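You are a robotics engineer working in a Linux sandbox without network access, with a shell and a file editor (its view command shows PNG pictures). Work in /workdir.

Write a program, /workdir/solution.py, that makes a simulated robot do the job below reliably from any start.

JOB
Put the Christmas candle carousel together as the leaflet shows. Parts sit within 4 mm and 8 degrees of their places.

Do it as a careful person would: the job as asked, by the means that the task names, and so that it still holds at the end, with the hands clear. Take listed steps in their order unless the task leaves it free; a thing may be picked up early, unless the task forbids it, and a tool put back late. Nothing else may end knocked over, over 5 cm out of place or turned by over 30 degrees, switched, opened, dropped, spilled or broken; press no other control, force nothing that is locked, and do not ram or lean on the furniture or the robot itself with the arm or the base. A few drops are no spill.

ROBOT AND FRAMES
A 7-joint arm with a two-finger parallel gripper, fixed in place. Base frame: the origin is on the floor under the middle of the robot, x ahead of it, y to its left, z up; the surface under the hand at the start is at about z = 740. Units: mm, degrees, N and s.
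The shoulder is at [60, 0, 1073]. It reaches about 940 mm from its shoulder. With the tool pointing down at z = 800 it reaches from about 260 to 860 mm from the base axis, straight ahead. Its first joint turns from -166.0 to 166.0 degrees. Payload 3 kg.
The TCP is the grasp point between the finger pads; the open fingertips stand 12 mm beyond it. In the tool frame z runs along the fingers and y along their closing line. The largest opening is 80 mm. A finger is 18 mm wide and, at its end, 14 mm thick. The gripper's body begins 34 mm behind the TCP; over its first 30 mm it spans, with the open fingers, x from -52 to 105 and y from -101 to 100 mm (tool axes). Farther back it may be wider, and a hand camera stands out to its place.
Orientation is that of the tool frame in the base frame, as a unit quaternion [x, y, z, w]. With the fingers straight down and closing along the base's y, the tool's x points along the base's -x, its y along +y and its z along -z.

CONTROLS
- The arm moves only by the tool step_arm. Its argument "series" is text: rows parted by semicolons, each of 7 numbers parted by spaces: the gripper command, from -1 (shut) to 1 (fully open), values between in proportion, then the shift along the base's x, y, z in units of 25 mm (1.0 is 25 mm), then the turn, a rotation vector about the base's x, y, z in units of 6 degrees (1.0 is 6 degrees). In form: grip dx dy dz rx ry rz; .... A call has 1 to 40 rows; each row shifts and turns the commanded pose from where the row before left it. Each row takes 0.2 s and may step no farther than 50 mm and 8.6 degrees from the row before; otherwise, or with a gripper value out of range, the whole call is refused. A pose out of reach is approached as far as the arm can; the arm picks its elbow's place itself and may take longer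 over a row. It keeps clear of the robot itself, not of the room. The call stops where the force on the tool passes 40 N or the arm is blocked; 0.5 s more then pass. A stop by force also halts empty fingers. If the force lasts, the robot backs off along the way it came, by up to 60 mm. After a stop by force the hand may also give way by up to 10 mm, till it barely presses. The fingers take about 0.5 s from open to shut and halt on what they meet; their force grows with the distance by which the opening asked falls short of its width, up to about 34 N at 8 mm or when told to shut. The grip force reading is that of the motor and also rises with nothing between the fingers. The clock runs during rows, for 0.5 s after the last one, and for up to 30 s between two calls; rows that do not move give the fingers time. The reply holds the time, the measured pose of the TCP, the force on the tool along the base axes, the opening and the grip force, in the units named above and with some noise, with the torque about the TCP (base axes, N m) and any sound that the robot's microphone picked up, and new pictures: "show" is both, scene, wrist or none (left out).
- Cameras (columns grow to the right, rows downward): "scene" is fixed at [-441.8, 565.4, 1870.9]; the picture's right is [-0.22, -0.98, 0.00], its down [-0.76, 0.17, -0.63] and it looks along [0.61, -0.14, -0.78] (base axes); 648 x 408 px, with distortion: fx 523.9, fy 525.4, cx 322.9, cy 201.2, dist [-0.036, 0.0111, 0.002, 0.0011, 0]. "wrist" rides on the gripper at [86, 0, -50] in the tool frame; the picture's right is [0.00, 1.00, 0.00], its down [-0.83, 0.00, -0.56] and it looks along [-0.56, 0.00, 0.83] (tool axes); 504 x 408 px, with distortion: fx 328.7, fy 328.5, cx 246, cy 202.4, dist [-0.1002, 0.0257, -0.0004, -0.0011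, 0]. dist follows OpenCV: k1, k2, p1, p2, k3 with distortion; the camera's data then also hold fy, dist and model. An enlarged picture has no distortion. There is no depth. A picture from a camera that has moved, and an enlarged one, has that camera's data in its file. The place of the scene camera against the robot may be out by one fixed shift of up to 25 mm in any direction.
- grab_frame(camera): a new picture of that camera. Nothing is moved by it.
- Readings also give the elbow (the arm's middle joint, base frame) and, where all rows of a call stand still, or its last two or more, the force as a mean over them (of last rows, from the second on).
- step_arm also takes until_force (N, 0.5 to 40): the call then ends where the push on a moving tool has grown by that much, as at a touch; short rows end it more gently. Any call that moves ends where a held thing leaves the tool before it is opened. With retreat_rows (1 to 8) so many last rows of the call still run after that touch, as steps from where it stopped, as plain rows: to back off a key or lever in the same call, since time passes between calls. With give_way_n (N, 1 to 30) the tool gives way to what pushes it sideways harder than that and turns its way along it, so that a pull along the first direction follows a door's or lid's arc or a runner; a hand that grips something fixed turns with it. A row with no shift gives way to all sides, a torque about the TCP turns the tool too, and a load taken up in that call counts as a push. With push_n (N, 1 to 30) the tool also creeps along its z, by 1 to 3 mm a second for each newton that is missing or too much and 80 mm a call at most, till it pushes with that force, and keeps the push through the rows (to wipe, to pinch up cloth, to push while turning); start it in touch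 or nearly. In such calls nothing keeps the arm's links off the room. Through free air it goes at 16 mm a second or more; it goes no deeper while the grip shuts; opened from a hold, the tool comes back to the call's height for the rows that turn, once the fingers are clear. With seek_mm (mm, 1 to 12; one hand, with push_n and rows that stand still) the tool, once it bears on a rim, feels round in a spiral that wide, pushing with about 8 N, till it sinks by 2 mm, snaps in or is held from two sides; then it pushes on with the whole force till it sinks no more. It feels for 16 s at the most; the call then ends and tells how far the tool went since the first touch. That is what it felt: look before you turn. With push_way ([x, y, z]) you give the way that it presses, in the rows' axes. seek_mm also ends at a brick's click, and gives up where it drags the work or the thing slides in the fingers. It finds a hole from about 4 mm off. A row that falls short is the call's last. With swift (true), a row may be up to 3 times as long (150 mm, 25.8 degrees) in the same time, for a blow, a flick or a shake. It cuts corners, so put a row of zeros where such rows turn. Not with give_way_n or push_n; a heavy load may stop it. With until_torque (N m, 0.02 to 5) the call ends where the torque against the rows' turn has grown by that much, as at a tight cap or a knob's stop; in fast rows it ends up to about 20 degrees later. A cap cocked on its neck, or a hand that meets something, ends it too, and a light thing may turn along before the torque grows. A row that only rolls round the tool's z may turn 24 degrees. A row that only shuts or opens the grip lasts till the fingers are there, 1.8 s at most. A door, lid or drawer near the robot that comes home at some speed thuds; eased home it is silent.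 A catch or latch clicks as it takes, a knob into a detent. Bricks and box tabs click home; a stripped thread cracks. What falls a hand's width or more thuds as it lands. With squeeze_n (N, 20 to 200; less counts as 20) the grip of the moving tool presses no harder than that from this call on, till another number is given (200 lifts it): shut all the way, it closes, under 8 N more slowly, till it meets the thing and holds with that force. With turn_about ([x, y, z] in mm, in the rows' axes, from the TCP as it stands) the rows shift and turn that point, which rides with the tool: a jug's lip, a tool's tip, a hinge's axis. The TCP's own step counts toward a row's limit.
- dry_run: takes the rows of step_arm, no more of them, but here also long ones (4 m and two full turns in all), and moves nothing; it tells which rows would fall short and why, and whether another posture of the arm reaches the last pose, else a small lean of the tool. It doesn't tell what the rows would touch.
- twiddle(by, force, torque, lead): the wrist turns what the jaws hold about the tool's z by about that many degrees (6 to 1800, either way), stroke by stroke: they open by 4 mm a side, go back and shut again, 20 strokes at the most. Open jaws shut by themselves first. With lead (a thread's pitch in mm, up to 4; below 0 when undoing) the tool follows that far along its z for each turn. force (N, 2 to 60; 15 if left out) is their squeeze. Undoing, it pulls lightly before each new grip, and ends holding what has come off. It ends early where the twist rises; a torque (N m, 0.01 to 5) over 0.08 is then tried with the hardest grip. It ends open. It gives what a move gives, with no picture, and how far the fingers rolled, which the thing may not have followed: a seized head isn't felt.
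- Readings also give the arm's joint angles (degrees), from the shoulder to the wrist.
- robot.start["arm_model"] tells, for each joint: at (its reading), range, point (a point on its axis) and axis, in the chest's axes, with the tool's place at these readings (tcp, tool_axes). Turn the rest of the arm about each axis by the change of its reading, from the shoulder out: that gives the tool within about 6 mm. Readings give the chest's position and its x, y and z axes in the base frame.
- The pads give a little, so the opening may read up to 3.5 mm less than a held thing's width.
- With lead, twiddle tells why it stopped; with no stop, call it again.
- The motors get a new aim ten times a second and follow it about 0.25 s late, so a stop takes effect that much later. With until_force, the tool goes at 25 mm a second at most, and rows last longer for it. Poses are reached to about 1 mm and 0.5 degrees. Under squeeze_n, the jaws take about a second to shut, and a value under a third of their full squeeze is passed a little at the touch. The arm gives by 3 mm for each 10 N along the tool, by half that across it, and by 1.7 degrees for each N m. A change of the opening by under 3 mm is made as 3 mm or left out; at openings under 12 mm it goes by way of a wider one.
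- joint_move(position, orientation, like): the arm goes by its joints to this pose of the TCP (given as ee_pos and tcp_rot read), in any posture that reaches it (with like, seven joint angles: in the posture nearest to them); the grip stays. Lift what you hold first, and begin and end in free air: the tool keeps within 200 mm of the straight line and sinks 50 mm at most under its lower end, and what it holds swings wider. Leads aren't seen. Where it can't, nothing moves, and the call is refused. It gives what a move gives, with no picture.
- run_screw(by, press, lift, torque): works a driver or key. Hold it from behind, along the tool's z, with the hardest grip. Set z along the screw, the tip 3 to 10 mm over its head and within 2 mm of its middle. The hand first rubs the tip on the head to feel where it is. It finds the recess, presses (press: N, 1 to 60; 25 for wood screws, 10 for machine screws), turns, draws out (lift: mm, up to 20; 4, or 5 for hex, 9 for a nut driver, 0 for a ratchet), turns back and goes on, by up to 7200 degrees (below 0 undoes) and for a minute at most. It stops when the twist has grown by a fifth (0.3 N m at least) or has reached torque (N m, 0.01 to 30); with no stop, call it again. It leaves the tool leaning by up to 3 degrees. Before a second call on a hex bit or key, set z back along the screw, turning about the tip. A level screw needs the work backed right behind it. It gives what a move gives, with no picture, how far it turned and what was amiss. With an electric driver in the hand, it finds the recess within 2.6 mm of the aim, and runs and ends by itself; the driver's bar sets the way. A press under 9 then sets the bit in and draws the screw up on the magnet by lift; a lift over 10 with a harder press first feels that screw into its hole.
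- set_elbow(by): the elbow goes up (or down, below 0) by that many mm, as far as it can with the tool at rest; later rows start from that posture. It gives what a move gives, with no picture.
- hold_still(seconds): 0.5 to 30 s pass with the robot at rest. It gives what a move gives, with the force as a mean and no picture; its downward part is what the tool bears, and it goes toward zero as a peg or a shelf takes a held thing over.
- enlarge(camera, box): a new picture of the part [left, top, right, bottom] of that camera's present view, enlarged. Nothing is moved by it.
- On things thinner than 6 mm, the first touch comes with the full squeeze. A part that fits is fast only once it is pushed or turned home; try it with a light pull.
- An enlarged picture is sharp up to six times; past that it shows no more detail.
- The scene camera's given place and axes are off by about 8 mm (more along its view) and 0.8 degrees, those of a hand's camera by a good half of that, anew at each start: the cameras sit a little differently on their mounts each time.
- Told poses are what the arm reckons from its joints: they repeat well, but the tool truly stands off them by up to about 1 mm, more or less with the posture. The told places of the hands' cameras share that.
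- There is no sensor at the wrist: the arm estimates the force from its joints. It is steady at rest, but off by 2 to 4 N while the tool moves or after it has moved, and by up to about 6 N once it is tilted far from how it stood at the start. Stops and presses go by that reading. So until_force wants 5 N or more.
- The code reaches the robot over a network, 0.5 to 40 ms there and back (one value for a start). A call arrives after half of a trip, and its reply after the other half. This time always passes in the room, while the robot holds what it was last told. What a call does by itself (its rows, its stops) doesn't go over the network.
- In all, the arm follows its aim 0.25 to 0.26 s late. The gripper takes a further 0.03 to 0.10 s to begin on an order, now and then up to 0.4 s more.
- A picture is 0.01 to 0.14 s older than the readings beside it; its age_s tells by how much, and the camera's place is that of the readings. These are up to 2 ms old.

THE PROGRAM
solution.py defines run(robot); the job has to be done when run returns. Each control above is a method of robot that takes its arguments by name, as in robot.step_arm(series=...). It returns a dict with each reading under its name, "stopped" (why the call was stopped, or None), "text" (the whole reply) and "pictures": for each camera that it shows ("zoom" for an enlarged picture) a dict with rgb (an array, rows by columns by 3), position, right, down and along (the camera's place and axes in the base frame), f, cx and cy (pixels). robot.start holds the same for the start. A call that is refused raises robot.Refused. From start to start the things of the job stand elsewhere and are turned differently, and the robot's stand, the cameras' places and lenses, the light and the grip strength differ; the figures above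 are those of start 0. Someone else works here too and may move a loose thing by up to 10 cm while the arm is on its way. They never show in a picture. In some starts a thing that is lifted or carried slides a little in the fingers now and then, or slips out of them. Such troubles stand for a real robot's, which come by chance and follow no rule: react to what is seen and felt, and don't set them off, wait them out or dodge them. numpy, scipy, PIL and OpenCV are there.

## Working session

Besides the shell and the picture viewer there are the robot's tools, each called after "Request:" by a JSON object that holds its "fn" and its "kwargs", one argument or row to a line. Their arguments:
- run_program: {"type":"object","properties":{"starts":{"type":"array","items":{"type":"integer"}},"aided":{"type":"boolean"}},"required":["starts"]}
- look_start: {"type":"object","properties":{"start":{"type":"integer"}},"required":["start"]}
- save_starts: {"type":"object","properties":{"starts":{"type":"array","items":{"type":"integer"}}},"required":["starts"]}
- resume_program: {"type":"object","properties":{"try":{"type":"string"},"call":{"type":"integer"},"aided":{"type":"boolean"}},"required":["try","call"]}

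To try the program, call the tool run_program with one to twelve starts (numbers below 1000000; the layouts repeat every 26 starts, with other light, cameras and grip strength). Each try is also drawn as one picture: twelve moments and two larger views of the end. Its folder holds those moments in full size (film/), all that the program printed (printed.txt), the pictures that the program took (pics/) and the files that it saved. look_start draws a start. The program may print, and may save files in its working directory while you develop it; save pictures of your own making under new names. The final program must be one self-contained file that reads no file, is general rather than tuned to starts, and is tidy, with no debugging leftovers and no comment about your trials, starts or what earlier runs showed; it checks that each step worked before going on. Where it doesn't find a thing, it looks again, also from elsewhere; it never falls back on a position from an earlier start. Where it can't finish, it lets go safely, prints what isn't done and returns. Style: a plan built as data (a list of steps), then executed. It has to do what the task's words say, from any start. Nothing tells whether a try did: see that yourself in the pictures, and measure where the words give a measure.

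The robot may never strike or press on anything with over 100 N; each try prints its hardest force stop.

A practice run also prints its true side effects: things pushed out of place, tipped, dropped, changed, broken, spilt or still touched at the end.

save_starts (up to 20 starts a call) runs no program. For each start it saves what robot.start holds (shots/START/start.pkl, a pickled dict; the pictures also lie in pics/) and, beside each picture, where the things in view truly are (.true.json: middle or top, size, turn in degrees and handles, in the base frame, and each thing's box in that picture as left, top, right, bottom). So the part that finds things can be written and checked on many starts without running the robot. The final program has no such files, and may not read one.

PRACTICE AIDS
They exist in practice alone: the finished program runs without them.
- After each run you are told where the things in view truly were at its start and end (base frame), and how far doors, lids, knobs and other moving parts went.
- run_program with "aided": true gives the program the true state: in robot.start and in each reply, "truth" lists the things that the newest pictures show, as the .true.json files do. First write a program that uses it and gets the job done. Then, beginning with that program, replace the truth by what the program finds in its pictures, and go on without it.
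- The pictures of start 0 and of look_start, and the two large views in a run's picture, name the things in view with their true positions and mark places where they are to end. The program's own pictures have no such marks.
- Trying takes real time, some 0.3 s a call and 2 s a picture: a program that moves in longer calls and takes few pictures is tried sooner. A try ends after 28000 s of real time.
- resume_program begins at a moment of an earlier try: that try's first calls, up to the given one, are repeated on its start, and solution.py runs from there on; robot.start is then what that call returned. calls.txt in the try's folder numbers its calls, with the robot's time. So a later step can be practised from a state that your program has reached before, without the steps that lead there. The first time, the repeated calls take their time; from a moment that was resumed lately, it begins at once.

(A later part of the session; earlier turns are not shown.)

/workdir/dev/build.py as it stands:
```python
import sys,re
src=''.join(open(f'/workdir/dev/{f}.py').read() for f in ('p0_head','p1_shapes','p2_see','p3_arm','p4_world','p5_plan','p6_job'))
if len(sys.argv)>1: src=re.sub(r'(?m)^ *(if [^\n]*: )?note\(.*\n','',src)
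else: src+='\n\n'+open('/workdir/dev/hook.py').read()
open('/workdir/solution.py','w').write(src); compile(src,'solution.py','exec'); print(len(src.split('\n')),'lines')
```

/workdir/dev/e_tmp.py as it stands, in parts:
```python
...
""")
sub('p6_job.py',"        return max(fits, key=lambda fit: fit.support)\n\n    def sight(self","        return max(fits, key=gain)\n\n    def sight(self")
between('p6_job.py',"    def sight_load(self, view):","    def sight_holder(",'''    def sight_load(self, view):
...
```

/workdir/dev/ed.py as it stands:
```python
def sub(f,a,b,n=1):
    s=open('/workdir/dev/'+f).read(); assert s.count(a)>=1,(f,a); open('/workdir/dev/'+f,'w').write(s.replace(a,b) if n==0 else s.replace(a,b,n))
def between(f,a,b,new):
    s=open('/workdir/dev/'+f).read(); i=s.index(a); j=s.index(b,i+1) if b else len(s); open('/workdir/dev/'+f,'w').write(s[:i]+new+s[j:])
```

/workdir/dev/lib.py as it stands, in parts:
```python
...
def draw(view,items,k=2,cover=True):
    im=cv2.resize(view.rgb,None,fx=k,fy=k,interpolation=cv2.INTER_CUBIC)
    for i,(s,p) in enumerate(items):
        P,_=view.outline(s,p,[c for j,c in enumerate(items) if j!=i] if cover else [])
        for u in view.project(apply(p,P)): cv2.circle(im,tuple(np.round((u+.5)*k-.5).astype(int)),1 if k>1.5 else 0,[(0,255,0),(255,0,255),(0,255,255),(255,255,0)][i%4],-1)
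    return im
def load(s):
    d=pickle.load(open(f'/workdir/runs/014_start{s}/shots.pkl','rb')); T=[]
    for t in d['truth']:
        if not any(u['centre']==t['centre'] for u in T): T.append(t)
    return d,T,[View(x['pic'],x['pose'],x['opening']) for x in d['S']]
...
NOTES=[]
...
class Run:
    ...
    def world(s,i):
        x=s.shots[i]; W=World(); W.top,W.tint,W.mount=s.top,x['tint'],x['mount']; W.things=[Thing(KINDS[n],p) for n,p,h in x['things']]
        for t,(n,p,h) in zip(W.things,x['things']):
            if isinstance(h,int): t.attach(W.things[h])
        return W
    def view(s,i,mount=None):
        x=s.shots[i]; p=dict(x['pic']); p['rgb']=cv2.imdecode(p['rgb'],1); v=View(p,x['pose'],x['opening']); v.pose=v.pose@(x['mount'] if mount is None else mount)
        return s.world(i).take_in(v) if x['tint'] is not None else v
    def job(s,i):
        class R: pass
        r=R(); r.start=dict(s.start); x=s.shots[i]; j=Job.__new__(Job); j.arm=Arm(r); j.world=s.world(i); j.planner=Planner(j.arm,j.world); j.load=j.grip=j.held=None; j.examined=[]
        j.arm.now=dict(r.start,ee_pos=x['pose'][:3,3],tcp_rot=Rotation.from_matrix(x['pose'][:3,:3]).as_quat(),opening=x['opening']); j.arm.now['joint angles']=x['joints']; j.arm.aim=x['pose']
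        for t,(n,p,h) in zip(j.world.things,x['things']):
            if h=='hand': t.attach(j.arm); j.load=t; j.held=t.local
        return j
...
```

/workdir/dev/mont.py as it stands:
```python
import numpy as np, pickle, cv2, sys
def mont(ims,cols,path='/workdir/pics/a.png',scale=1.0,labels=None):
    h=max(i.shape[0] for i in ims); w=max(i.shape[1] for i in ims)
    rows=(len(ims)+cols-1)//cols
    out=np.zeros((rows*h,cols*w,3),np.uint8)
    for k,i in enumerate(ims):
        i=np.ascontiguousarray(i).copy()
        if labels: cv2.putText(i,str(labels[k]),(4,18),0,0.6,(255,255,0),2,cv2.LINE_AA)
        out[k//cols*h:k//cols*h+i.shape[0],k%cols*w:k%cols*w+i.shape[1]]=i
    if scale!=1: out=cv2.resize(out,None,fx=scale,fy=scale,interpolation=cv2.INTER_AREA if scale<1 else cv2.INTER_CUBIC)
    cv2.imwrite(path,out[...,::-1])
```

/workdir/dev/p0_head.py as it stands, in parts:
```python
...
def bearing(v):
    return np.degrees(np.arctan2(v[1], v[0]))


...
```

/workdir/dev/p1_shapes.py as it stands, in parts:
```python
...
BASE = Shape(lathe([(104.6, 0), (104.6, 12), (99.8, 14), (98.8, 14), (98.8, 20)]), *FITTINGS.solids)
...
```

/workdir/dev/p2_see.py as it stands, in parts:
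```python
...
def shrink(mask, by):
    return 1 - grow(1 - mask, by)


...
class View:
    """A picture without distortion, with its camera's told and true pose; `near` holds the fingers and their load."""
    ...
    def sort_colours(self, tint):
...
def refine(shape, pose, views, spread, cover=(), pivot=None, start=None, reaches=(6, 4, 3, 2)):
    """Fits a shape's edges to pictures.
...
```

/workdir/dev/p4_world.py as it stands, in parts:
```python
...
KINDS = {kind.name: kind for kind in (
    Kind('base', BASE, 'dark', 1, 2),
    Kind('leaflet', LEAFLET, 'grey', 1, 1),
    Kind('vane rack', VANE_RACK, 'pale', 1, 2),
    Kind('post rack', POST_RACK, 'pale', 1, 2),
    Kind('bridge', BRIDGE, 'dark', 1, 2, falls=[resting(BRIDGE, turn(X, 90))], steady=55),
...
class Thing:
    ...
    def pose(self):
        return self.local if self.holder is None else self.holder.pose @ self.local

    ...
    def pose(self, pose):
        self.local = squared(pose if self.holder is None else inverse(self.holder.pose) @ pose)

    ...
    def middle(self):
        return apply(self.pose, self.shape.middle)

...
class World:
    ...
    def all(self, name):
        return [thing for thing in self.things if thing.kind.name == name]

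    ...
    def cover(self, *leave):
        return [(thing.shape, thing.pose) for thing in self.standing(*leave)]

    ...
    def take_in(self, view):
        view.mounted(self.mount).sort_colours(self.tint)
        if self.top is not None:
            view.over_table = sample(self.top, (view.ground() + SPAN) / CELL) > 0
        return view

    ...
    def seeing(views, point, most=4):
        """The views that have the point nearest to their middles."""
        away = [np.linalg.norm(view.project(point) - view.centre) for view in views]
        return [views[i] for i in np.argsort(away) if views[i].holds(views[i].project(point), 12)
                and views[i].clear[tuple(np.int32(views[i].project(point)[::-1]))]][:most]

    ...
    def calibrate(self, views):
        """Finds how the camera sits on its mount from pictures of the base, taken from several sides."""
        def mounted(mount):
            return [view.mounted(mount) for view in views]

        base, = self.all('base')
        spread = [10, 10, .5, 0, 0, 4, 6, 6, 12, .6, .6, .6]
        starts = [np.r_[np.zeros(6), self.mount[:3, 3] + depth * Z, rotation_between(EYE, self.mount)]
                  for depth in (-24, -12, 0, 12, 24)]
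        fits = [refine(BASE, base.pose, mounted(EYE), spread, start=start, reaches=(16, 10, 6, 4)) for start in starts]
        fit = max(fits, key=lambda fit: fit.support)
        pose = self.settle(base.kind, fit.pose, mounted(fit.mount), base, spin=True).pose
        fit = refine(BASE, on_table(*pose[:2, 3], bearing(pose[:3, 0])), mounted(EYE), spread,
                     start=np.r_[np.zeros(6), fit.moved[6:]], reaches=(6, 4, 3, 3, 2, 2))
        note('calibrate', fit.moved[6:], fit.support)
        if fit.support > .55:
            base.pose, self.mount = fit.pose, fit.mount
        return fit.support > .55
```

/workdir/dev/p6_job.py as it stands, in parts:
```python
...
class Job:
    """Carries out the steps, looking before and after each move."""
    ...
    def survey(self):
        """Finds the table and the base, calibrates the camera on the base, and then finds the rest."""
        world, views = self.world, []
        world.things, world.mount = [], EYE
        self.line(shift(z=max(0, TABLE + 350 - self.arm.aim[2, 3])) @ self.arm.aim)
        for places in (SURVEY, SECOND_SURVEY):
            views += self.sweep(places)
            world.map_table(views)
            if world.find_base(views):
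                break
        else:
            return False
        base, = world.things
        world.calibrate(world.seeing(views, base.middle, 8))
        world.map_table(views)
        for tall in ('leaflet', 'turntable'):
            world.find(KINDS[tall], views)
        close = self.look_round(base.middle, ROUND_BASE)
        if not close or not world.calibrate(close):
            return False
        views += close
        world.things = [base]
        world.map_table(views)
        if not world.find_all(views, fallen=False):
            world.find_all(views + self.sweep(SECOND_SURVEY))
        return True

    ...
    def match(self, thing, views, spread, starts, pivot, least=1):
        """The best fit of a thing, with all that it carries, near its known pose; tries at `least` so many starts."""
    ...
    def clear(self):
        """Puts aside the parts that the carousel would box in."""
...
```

```bash
cd /workdir/dev; cat > cal4.py <<'E'
from lib import *
import glob
part=int(sys.argv[1])
for s in (143,149,112,128,131,121,154,103,117,155,116,124)[part::2]:
    r=Run(f'0[23][1789]_start{s}' ); k=[i for i,x in enumerate(r.shots) if len(x['things'])>15][0]; W=r.world(k)
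    views=[W.take_in(r.view(i,W.mount)) for i in range(14)]; base,=W.all('base'); A=W.mount; pa=base.pose
    W.calibrate(W.seeing(views[:8],base.middle,8)+views[8:]); B=W.mount; pb=base.pose
    idx=[i for i,x in enumerate(r.shots) if any(h=='hand' and n in('turntable','candle','post') for n,p,h in x['things']) and np.linalg.norm(x['pose'][:2,3]-base.middle[:2])<100][:14]
    out=[]
    for M,P in ((A,pa),(B,pb)):
        e=[]
        for i in idx:
            w=r.world(i); b,=w.all('base'); x=r.shots[i]; v=r.view(i).mounted(M)
            v.near+=[(KINDS[n].shape,p) for n,p,h in x['things'] if h=='hand']; w.things=[t for t,(n,p,h) in zip(w.things,x['things']) if h!='hand']
            f=refine(BASE,b.pose,[v],[3,3,0,0,0,1],w.cover(b),b.pose); e.append([*(f.pose[:2,3]-P[:2,3]),f.support,(bearing(f.pose[:3,0])-bearing(P[:3,0])+90)%180-90])
        e=np.array(e); out.append(f'rms {np.sqrt((e[:,:2]**2).sum(1).mean()):.2f} sup {e[:,2].mean():.3f} yaw {e[:,3].mean():.2f}')
    print(s,len(idx),' | '.join(out),flush=True)
E
(python3 cal4.py 0 > sv0.txt 2>&1 & python3 cal4.py 1 > sv1.txt 2>&1; wait); cat sv0.txt sv1.txt
```

```text
143 12 rms 2.44 sup 0.661 yaw -0.35 | rms 1.22 sup 0.682 yaw -0.52
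112 10 rms 0.88 sup 0.791 yaw 0.02 | rms 0.29 sup 0.791 yaw 0.03
131 10 rms 0.97 sup 0.716 yaw 0.11 | rms 0.57 sup 0.718 yaw 0.10
154 10 rms 0.85 sup 0.798 yaw -0.02 | rms 0.42 sup 0.800 yaw -0.05
117 10 rms 0.76 sup 0.735 yaw -0.01 | rms 0.46 sup 0.733 yaw 0.00
116 10 rms 0.98 sup 0.787 yaw -0.03 | rms 0.34 sup 0.793 yaw -0.03
149 10 rms 1.24 sup 0.743 yaw 0.01 | rms 0.53 sup 0.741 yaw 0.04
128 10 rms 0.71 sup 0.752 yaw 0.04 | rms 0.37 sup 0.751 yaw 0.05
121 10 rms 0.87 sup 0.757 yaw 0.06 | rms 0.28 sup 0.759 yaw 0.04
103 12 rms 3.17 sup 0.734 yaw -1.05 | rms 2.95 sup 0.734 yaw -1.07
155 10 rms 0.66 sup 0.753 yaw -0.05 | rms 0.26 sup 0.755 yaw -0.04
124 10 rms 3.37 sup 0.694 yaw -0.43 | rms 3.40 sup 0.698 yaw -0.42
```

```bash
cd /workdir/dev; python3 - <<'E'
from ed import *
sub('p6_job.py',"        world.calibrate(world.seeing(views, base.middle, 8))\n","        far = world.seeing(views, base.middle, 8)\n        world.calibrate(far)\n")
sub('p6_job.py',"not world.calibrate(close):","not world.calibrate(far + close):")
sub('p4_world.py',"""        if fit.support > .55:
            base.pose, self.mount = fit.pose, fit.mount
        return fit.support > .55""","""        if fit.support > .5:
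            base.pose, self.mount = fit.pose, fit.mount
        return fit.support > .5""")
E
grep -c slid ../runs/031_*/log.txt | tr '\n' ' '; echo; grep -c slid ../runs/029_*/log.txt | sed 's/.*://' | tr '\n' ' '; echo; ./lg 031_start149 575 660 | cut -c1-190
```

```text
../runs/031_start143/log.txt:16 ../runs/031_start148/log.txt:3 ../runs/031_start149/log.txt:13 ../runs/031_start150/log.txt:6 ../runs/031_start151/log.txt:0 ../runs/031_start152/log.txt:7 ../runs/031_start153/log.txt:11 ../runs/031_start154/log.txt:2 ../runs/031_start155/log.txt:10 ../runs/031_start156/log.txt:6 ../runs/031_start157/log.txt:0 ../runs/031_start158/log.txt:7 
3 3 6 3 5 3 8 7 6 4 3 5 
#99  576   sight vane (640.6 333.3 746.4|57.1 -9.4 -90.2) 0.85 288
 579   gripped 31.30 (639.1 335.3 755.3|-123.0 0.1 -179.7)
 583   sight vane (639.7 334.2 816.3|56.5 -7.9 -89.5) 0.70 101
#100  587   sight vane (747.6 150.2 809.6|134.5 -13.0 -89.2) 0.52 103
 587   slid (-0.3 0.0 1.2|5.5 1.4 -0.2) 0.75 122
#101  592 move vane 9.40 3.15 (745.8 147.2 754.4|127.7 0.0 -28.0) tool (735.7 141.9 775.6|127.7 0.0 152.0)
#102  597   sight vane (749.6 151.6 754.6|131.6 -0.1 -29.0) 0.69 202
 597 TROUBLE something has been moved
#103 #104 #105  608 follow (422.8 483.6 741.0|136.8 0.0 0.0) 0.84 331
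 608 move vane 9.40 2.62 (747.5 150.4 754.8|131.3 -0.3 -28.9) tool (737.6 144.1 775.8|131.3 -0.3 151.1)
#106  613   sight vane (749.4 151.9 754.9|131.6 -0.1 -29.3) 0.67 205
 616   gripped 9.30 (739.5 144.9 776.0|131.8 -0.3 151.2)
 620   sight vane (722.8 129.7 817.5|131.0 -0.3 -29.3) 0.76 187
#107  620 unload (733.9 208.4 755.1|-132.4 0.0 -28.0)
 626   sight vane (733.4 208.8 800.2|-132.8 0.1 -28.8) 0.66 188
#108  631 move vane 9.40 2.34 (733.9 208.4 754.4|-132.4 0.0 -28.0) tool (740.9 199.3 775.6|-132.4 0.0 152.0)
#109  635   sight vane (733.3 209.1 754.8|-132.2 0.1 -28.9) 0.63 202
 638   gripped 9.30 (741.1 200.1 776.1|-132.4 0.1 152.0)
 642   sight vane (757.2 186.2 818.4|-132.8 -0.4 -29.1) 0.75 188
#110  642 unload (733.9 208.4 755.1|-132.4 0.0 -28.0)
 647   sight vane (734.2 208.4 800.5|-132.7 0.3 -27.9) 0.72 187
#111  652 move vane 9.40 5.31 (733.9 208.4 754.4|-132.4 0.0 -28.0) tool (741.8 198.5 777.9|-144.2 21.0 149.8)
#112  656   sight vane (733.7 211.1 754.9|-132.2 0.0 -28.6) 0.66 142
 659   gripped 9.20 (742.5 201.0 777.9|-144.2 21.1 149.7)
```

```bash
cd /workdir/dev; python3 - <<'E'
import glob,re,numpy as np
for d in sorted(glob.glob('/workdir/runs/031_*')):
    L=open(d+'/log.txt').read().split('\n')
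    for a,l in zip(L,L[1:]):
        m=re.match(r'\s*(\d+)   slid \((.*)\|(.*)\) (.*)',l)
        if m:
            t=np.array(m[2].split(),float); r=np.array(m[3].split(),float)
            if np.linalg.norm(t)>3 or np.linalg.norm(r)>7: print(d[-3:],m[1],a.split()[2],'kept',*a.split()[-2:],'slid',m[4],t,r)
E
./lg 031_start143 528 560 | cut -c1-170;  ./lg 031_start143 618 634 | cut -c1-170; ./lg 031_start143 668 690 | cut -c1-170; ./lg 031_start150 338 362 | cut -c1-170
```

```text
149 152 snowman kept 0.45 163 slid 0.59 171 [-4.2  2.1  0.2] [-0.9  7.8  2.4]
149 278 candle kept 0.73 64 slid 0.80 106 [  0.3   0.5 -18.5] [-0.2 -0.8 -0.1]
152 84 vane kept 0.65 216 slid 0.73 261 [0.1 2.5 2.2] [-2.2  0.9  1.5]
153 585 vane kept 0.39 290 slid 0.67 290 [ 0.7 -1.1 -1.2] [ 0.6 -0.9 -7.9]
154 542 vane kept 0.47 213 slid 0.66 212 [-3.4  0.4  0.1] [ 0.1 15.7 -1.3]
155 59 vane kept 0.65 215 slid 0.74 258 [ 0.4 -3.6 -1.6] [ 2.6 -1.2 -0.1]
156 84 vane kept 0.45 176 slid 0.73 178 [ 0.1 -1.4  2.1] [3.3 0.6 6.6]
#98  532   sight vane (742.1 37.0 754.6|129.1 -0.6 -29.1) 0.66 199
 535   gripped 9.30 (732.0 30.9 775.6|129.0 -0.1 152.2)
 539   sight vane (716.6 17.1 816.9|128.3 -0.8 -29.6) 0.61 182
#99  544   sight vane (416.3 384.2 951.9|-166.8 -0.1 -0.2) 0.61 183
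#100  544   sight hub (435.8 389.2 884.8|11.5 -0.1 -0.5) 0.29 527
 544 TROUBLE the hub is not where it was
 548   sight vane (360.9 453.3 1001.7|141.3 -6.4 -2.4) 0.41 184
 548   slid (-0.3 -0.9 0.2|-0.6 3.6 0.7) 0.54 193
#101  551   sight vane (424.8 378.7 1021.8|-135.4 -21.0 0.5) 0.59 183
#102  554   sight vane (527.7 347.6 1002.4|-24.9 -2.7 0.0) 0.56 184
 554   slid (1.1 0.7 0.5|-0.1 0.5 0.9) 0.65 182
#103  554 follow (431.1 384.8 740.0|132.1 0.0 0.0) 0.58 1604
 558   sight vane (417.0 400.3 952.1|133.8 -0.5 -1.3) 0.53 190
#104  558   sight hub (431.7 384.6 884.8|13.1 0.0 0.2) 0.67 569
 558 unload (731.8 97.5 755.1|-132.4 0.0 -28.0)
 622 move vane 9.40 2.19 (741.8 35.3 754.4|127.6 0.0 -28.0) tool (731.6 30.0 775.6|127.6 0.0 152.0)
#114  627   sight vane (745.4 38.0 754.7|120.3 -0.1 -30.0) 0.70 192
 629   stop in row 8:  [-0.5 -0.4  0.2] [729.5  31.7 785.1]
 630 TROUBLE the vane could not be gripped
 668   gripped 9.40 (737.4 88.3 775.4|-133.2 -0.1 152.1)
 672   sight vane (754.3 75.0 818.2|-134.2 -0.7 -29.3) 0.67 178
#122  678   sight vane (458.1 393.9 951.2|13.6 -0.2 -0.8) 0.62 188
#123  678   sight hub (433.8 388.4 884.8|14.3 -0.4 -1.4) 0.38 511
 678 TROUBLE the hub is not where it was
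 682   sight vane (361.0 453.1 1003.3|139.4 -6.1 -2.1) 0.62 182
#124  685   sight vane (425.6 378.3 1021.2|-135.3 -23.1 -0.3) 0.50 183
 685   slid (-0.4 -0.5 -0.1|-0.6 2.8 -0.8) 0.58 180
#125  688   sight vane (527.5 347.7 1002.4|-25.0 -3.1 -2.0) 0.59 185
#126  688 follow (431.1 384.8 740.0|132.2 0.0 0.0) 0.58 1507
 339   inserted -0.41 [0 0] [0.3 0.1 0.2] (402.0 459.2 869.1|-62.2 -14.5 179.3)
#67  344   sight base (418.4 428.3 740.1|117.5 0.0 0.0) 0.67 924
 344   sight bridge (418.2 428.7 849.7|117.4 -0.3 -0.6) 0.80 270
 344   seat 1.03 0.64
 344   seat 1.03 0.64
 344 move hub 58 2.42 (501.5 199.2 740.0|34.5 0.0 0.0) tool (501.5 199.2 755.0|-160.5 0.0 -180.0)
#68  350   sight hub (502.6 200.3 740.0|34.5 0.0 0.0) 0.04 470
 350 TROUBLE the hub is not where it was
#69 #70 #71  360 follow (417.7 427.9 740.1|117.4 0.0 0.0) 0.72 1492
 360 move hub 58 3.18 (421.7 190.5 740.0|41.5 0.0 0.0) tool (421.7 190.5 755.0|-153.5 0.0 -180.0)
```

```bash
cd /workdir/dev; ./lg 031_start149 258 300 | cut -c1-170; python3 - <<'E'
from lib import *
r=Run('031_start149'); idx=[i for i,x in enumerate(r.shots) if 262<=x['call']<=292]; print(idx,[r.shots[i]['call'] for i in idx])
ims=[]
for i in idx:
    v=r.view(i); ims.append(draw(v,[(KINDS[n].shape,p) for n,p,h in r.shots[i]['things'] if n=='candle'],3)[::-1,::-1][0:640,500:1020].copy())
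mont(ims,3)
E
```

```text
 258   sight candle (366.9 426.1 790.4|47.3 0.2 -0.4) 0.73 77
#48  258   sight base (419.0 483.7 741.0|137.4 0.0 0.0) 0.71 929
 260   inserted 0.35 [0 0] [-1.5 -1.7 -2.6] (367.8 426.7 812.9|-132.7 1.2 -180.0)
#49  265   sight base (419.1 483.6 741.0|137.4 0.0 0.0) 0.70 890
 265   sight candle (366.3 426.0 765.2|47.4 1.4 -0.2) 0.80 91
 265   seat 0.79 1.39
 265   seat 0.79 1.39
 265 move candle 14 0.38 (198.1 590.6 746.0|137.0 0.0 0.0) tool (198.1 590.6 794.0|167.0 0.0 -180.0)
#50  271   sight candle (198.7 590.9 746.3|137.0 0.0 0.0) 0.83 93
 274   gripped 13.90 (199.1 591.7 795.0|166.8 -0.1 -179.9)
 278   sight candle (198.0 591.7 815.3|-13.0 0.3 0.1) 0.73 64
 278   slid (0.3 0.5 -18.5|-0.2 -0.8 -0.1) 0.80 106
#51  283   sight candle (471.4 541.5 815.2|77.3 0.1 0.0) 0.88 108
#52  283   sight base (418.4 484.3 741.0|137.4 0.0 0.0) 0.74 636
 286   sight candle (471.3 541.2 789.9|77.4 0.5 0.1) 0.86 109
#53  286   sight base (418.4 484.1 741.0|137.5 0.0 0.0) 0.78 514
 288   inserted 0.60 [0 0] [-1.6 -0.2  0.8] (471.9 542.1 832.5|-102.8 -0.2 -179.9)
#54  293   sight base (418.4 484.4 741.0|137.4 0.0 0.0) 0.71 594
 293   sight candle (471.2 541.8 764.4|77.3 1.3 -0.1) 0.84 87
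 293   seat 0.12 1.32
 293   seat 0.12 1.32
 293 move post 19 0.12 (156.0 629.5 758.5|137.0 0.0 0.0) tool (156.0 629.5 844.5|-103.0 0.0 -180.0)
#55  297   sight post (153.8 629.5 759.2|137.0 0.0 0.0) 0.74 311
 300   gripped 18.30 (153.6 629.4 845.0|-102.8 -0.2 -179.9)
[49, 50, 51, 52, 53] [265, 271, 278, 283, 286]
```

```bash
cd /workdir/dev; cat > var.py <<'E'
from lib import *
import glob
R=[]
for d in sorted(glob.glob('/workdir/runs/02[789]_*')+glob.glob('/workdir/runs/031_*')):
    r=Run(d.split('/')[-1]); x=r.shots[min(10,len(r.shots)-1)]; v=r.view(2); t=r.shots[-1]['tint']
    g=np.float32(cv2.imdecode(r.shots[2]['pic']['rgb'],1))[...,1]
    v.sort_colours(t); m=shrink(np.uint8(v.colours['table']),6)>0
    noise=(g-cv2.GaussianBlur(g,(0,0),2))[m].std()
    a=np.hypot(*np.gradient(cv2.GaussianBlur(g,(0,0),.6))); b=np.hypot(*np.gradient(cv2.GaussianBlur(g,(0,0),2.5)))
    R.append([*t,noise,np.percentile(a,99.5)/np.percentile(b,99.5),int(d[-3:])])
R=np.array(R)
for k,n in enumerate(('red','blue','light','noise','sharp')):
    o=R[np.argsort(R[:,k])]; print(n,np.percentile(R[:,k],[0,5,25,50,75,95,100]).round(2),o[[0,-1],5])
E
python3 var.py
```

```text
red [-0.2  -0.18 -0.15 -0.14 -0.13 -0.1  -0.06] [116. 101.]
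blue [-0.08 -0.06 -0.04 -0.03 -0.01  0.01  0.02] [126. 109.]
light [4.7  4.78 4.82 4.86 4.92 5.03 5.14] [134. 109.]
noise [1.49 1.7  2.15 2.5  2.81 3.37 3.48] [114. 154.]
sharp [2.   2.06 2.23 2.37 2.55 2.79 2.91] [143. 134.]
```

```bash
cd /workdir/dev; cat > sv2.py <<'E'
"""survey test with degraded pictures"""
from lib import *
part=int(sys.argv[1]); rng=np.random.default_rng(part)
CASES=[(143,'blur',dict(blur=.8)),(116,'cold',dict(gain=(.93,1,1.04))),(101,'warm',dict(gain=(1.07,1,.95))),(134,'dark',dict(gain=(.72,)*3,noise=2)),
       (109,'bright',dict(gain=(1.25,)*3)),(154,'noise',dict(noise=5)),(131,'blur+dark',dict(blur=.8,gain=(.8,)*3)),(126,'green',dict(gain=(.97,1.03,.95))),
       (109,'magenta',dict(gain=(1.02,.97,1.04))),(149,'blur',dict(blur=1.0))]
for s,name,o in CASES[part::2]:
    r=Run(f'0[23][1789]_start{s}'); k=[i for i,x in enumerate(r.shots) if len(x['things'])>15][0]; ref=r.world(k)
    def view(i,mount):
        x=r.shots[i]; p=dict(x['pic']); im=np.float32(cv2.imdecode(p['rgb'],1))
        if 'blur' in o: im=cv2.GaussianBlur(im,(0,0),o['blur'])
        im=im*o.get('gain',1)+rng.normal(0,o.get('noise',1.5*('blur' in o)),im.shape)
        p['rgb']=np.uint8(np.clip(im,0,255)); return View(p,x['pose'],x['opening']).mounted(mount)
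    j=r.job(0); W=j.world; j.line=lambda *a:True; calls=[]
    j.sweep=lambda places:(calls.append(1),[(W.take_in if W.tint is not None else lambda v:v)(view(i,W.mount)) for i in range(8 if len(calls)==1 else 0)])[1]
    j.look_round=lambda *a:[W.take_in(view(i,W.mount)) for i in range(8,14)]
    NOTES.clear(); ok=j.survey()
    miss=[t.kind.name for t in ref.things if not any(u.kind is t.kind and np.linalg.norm(u.middle-t.middle)<6 for u in W.things)]
    f=sorted((float(n.split()[-3]),n.split()[1]) for n in NOTES[5:] if n.startswith('find'))
    print(s,name,ok,len(calls),'miss',miss,[n.split()[-1] for n in NOTES if n.startswith(('cal','base'))],f[:3],flush=True)
E
(python3 sv2.py 0 > sv0.txt 2>&1 & python3 sv2.py 1 > sv1.txt 2>&1; wait); cat sv0.txt sv1.txt | cut -c1-220
```

```text
143 blur True 1 miss [] ['0.91', '0.59', '0.60'] [(0.45, 'snowman'), (0.49, 'post'), (0.52, 'post')]
101 warm True 1 miss [] ['0.92', '0.66', '0.68'] [(0.56, 'hub'), (0.57, 'post'), (0.58, 'post')]
109 bright True 1 miss [] ['0.92', '0.67', '0.69'] [(0.56, 'post'), (0.6, 'hub'), (0.6, 'post')]
131 blur+dark True 1 miss [] ['0.91', '0.64', '0.63'] [(0.51, 'post'), (0.53, 'post'), (0.55, 'bridge')]
109 magenta True 1 miss [] ['0.92', '0.66', '0.68'] [(0.55, 'post'), (0.6, 'hub'), (0.6, 'post')]
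116 cold True 1 miss [] ['0.90', '0.73', '0.75'] [(0.64, 'post'), (0.66, 'post'), (0.71, 'hub')]
134 dark True 1 miss [] ['0.93', '0.71', '0.73'] [(0.61, 'post'), (0.63, 'post'), (0.71, 'hub')]
154 noise True 1 miss [] ['0.93', '0.74', '0.75'] [(0.68, 'post'), (0.7, 'post'), (0.71, 'hub')]
126 green True 1 miss [] ['0.86', '0.69', '0.71'] [(0.61, 'post'), (0.66, 'snowman'), (0.67, 'tree')]
149 blur True 1 miss [] ['0.93', '0.60', '0.63'] [(0.5, 'post'), (0.5, 'post'), (0.56, 'snowman')]
```

Request:
{"fn": "save_starts", "kwargs": {
  "starts": [900,901,902,903,904,905,906,907,908,909,910,911,912,913,914,915,916,917,918,919]
}}

```text
shots/900: start.pkl, pics/000_scene.true.json, pics/000_wrist.true.json
shots/901: start.pkl, pics/000_scene.true.json, pics/000_wrist.true.json
shots/902: start.pkl, pics/000_scene.true.json, pics/000_wrist.true.json
shots/903: start.pkl, pics/000_scene.true.json, pics/000_wrist.true.json
shots/904: start.pkl, pics/000_scene.true.json, pics/000_wrist.true.json
shots/905: start.pkl, pics/000_scene.true.json, pics/000_wrist.true.json
shots/906: start.pkl, pics/000_scene.true.json, pics/000_wrist.true.json
shots/907: start.pkl, pics/000_scene.true.json, pics/000_wrist.true.json
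shots/908: start.pkl, pics/000_scene.true.json, pics/000_wrist.true.json
shots/909: start.pkl, pics/000_scene.true.json, pics/000_wrist.true.json
shots/910: start.pkl, pics/000_scene.true.json, pics/000_wrist.true.json
shots/911: start.pkl, pics/000_scene.true.json, pics/000_wrist.true.json
shots/912: start.pkl, pics/000_scene.true.json, pics/000_wrist.true.json
shots/913: start.pkl, pics/000_scene.true.json, pics/000_wrist.true.json
shots/914: start.pkl, pics/000_scene.true.json, pics/000_wrist.true.json
shots/915: start.pkl, pics/000_scene.true.json, pics/000_wrist.true.json
shots/916: start.pkl, pics/000_scene.true.json, pics/000_wrist.true.json
shots/917: start.pkl, pics/000_scene.true.json, pics/000_wrist.true.json
shots/918: start.pkl, pics/000_scene.true.json, pics/000_wrist.true.json
shots/919: start.pkl, pics/000_scene.true.json, pics/000_wrist.true.json
```

Request:
{"fn": "save_starts", "kwargs": {
  "starts": [920,921,922,923,924,925,926,927,928,929,930,931,932,933,934,935,936,937,938,939]
}}

```text
shots/920: start.pkl, pics/000_scene.true.json, pics/000_wrist.true.json
shots/921: start.pkl, pics/000_scene.true.json, pics/000_wrist.true.json
shots/922: start.pkl, pics/000_scene.true.json, pics/000_wrist.true.json
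shots/923: start.pkl, pics/000_scene.true.json, pics/000_wrist.true.json
shots/924: start.pkl, pics/000_scene.true.json, pics/000_wrist.true.json
shots/925: start.pkl, pics/000_scene.true.json, pics/000_wrist.true.json
shots/926: start.pkl, pics/000_scene.true.json, pics/000_wrist.true.json
shots/927: start.pkl, pics/000_scene.true.json, pics/000_wrist.true.json
shots/928: start.pkl, pics/000_scene.true.json, pics/000_wrist.true.json
shots/929: start.pkl, pics/000_scene.true.json, pics/000_wrist.true.json
shots/930: start.pkl, pics/000_scene.true.json, pics/000_wrist.true.json
shots/931: start.pkl, pics/000_scene.true.json, pics/000_wrist.true.json
shots/932: start.pkl, pics/000_scene.true.json, pics/000_wrist.true.json
shots/933: start.pkl, pics/000_scene.true.json, pics/000_wrist.true.json
shots/934: start.pkl, pics/000_scene.true.json, pics/000_wrist.true.json
shots/935: start.pkl, pics/000_scene.true.json, pics/000_wrist.true.json
shots/936: start.pkl, pics/000_scene.true.json, pics/000_wrist.true.json
shots/937: start.pkl, pics/000_scene.true.json, pics/000_wrist.true.json
shots/938: start.pkl, pics/000_scene.true.json, pics/000_wrist.true.json
shots/939: start.pkl, pics/000_scene.true.json, pics/000_wrist.true.json
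```

```bash
cd /workdir/dev; cat > hd.py <<'E'
from lib import *
import glob,json
from collections import defaultdict
D=defaultdict(list); Z0=[]
for d in sorted(glob.glob('/workdir/shots/*')):
    s=int(d.split('/')[-1]); st=pickle.load(open(d+'/start.pkl','rb'))
    class R: start=st
    j=Job(R); T=json.load(open(d+'/pics/000_scene.true.json')); T=T if isinstance(T,list) else next(v for v in T.values() if isinstance(v,list))
    b=[bearing(np.array((t.get('centre') or t.get('middle'))[:2])-j.arm.shoulder[:2])-j.heading for t in T]
    D[s%26].append((s,round(j.heading),round(min(b)),round(max(b)))); Z0.append([*st['ee_pos'],*j.arm.shoulder])
for k in sorted(D):
    a=np.array(D[k]); print(k,len(a),'heading',a[:,1].min(),a[:,1].max(),'things',a[:,2].min(),a[:,3].max(),end=' | ')
print(); print(np.min(Z0,0),np.max(Z0,0))
E
python3 hd.py
```

```text
0 4 heading 40 43 things -42 46 | 1 4 heading -3 3 things -60 53 | 2 4 heading 47 50 things -41 39 | 3 4 heading 44 51 things -47 41 | 4 3 heading 41 42 things -49 43 | 5 3 heading 34 37 things -41 45 | 6 3 heading 47 56 things -61 45 | 7 3 heading 42 49 things -39 44 | 8 3 heading 48 50 things -40 39 | 9 3 heading 37 42 things -48 45 | 10 3 heading 36 44 things -38 38 | 11 3 heading 46 49 things -45 41 | 12 3 heading 34 38 things -42 38 | 13 3 heading 44 47 things -47 38 | 14 2 heading 45 47 things -40 46 | 15 2 heading 46 47 things -46 40 | 16 3 heading 42 45 things -42 37 | 17 3 heading 39 43 things -49 41 | 18 3 heading 41 41 things -48 35 | 19 3 heading 51 53 things -36 35 | 20 3 heading 47 49 things -48 38 | 21 3 heading 47 50 things -42 48 | 22 3 heading 50 53 things -44 44 | 23 3 heading 38 44 things -49 42 | 24 3 heading 9 11 things -51 38 | 25 3 heading 43 45 things -40 44 | 
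[ -73.8  -73.2  981.9   59.8   -0.2 1072.7] [ 533.    540.8  1091.5    60.3     0.21 1073.3 ]
```

```bash
cd /workdir/dev; mkdir -p old9; cp p?_*.py old9/; python3 build.py
```

```text
1975 lines
```

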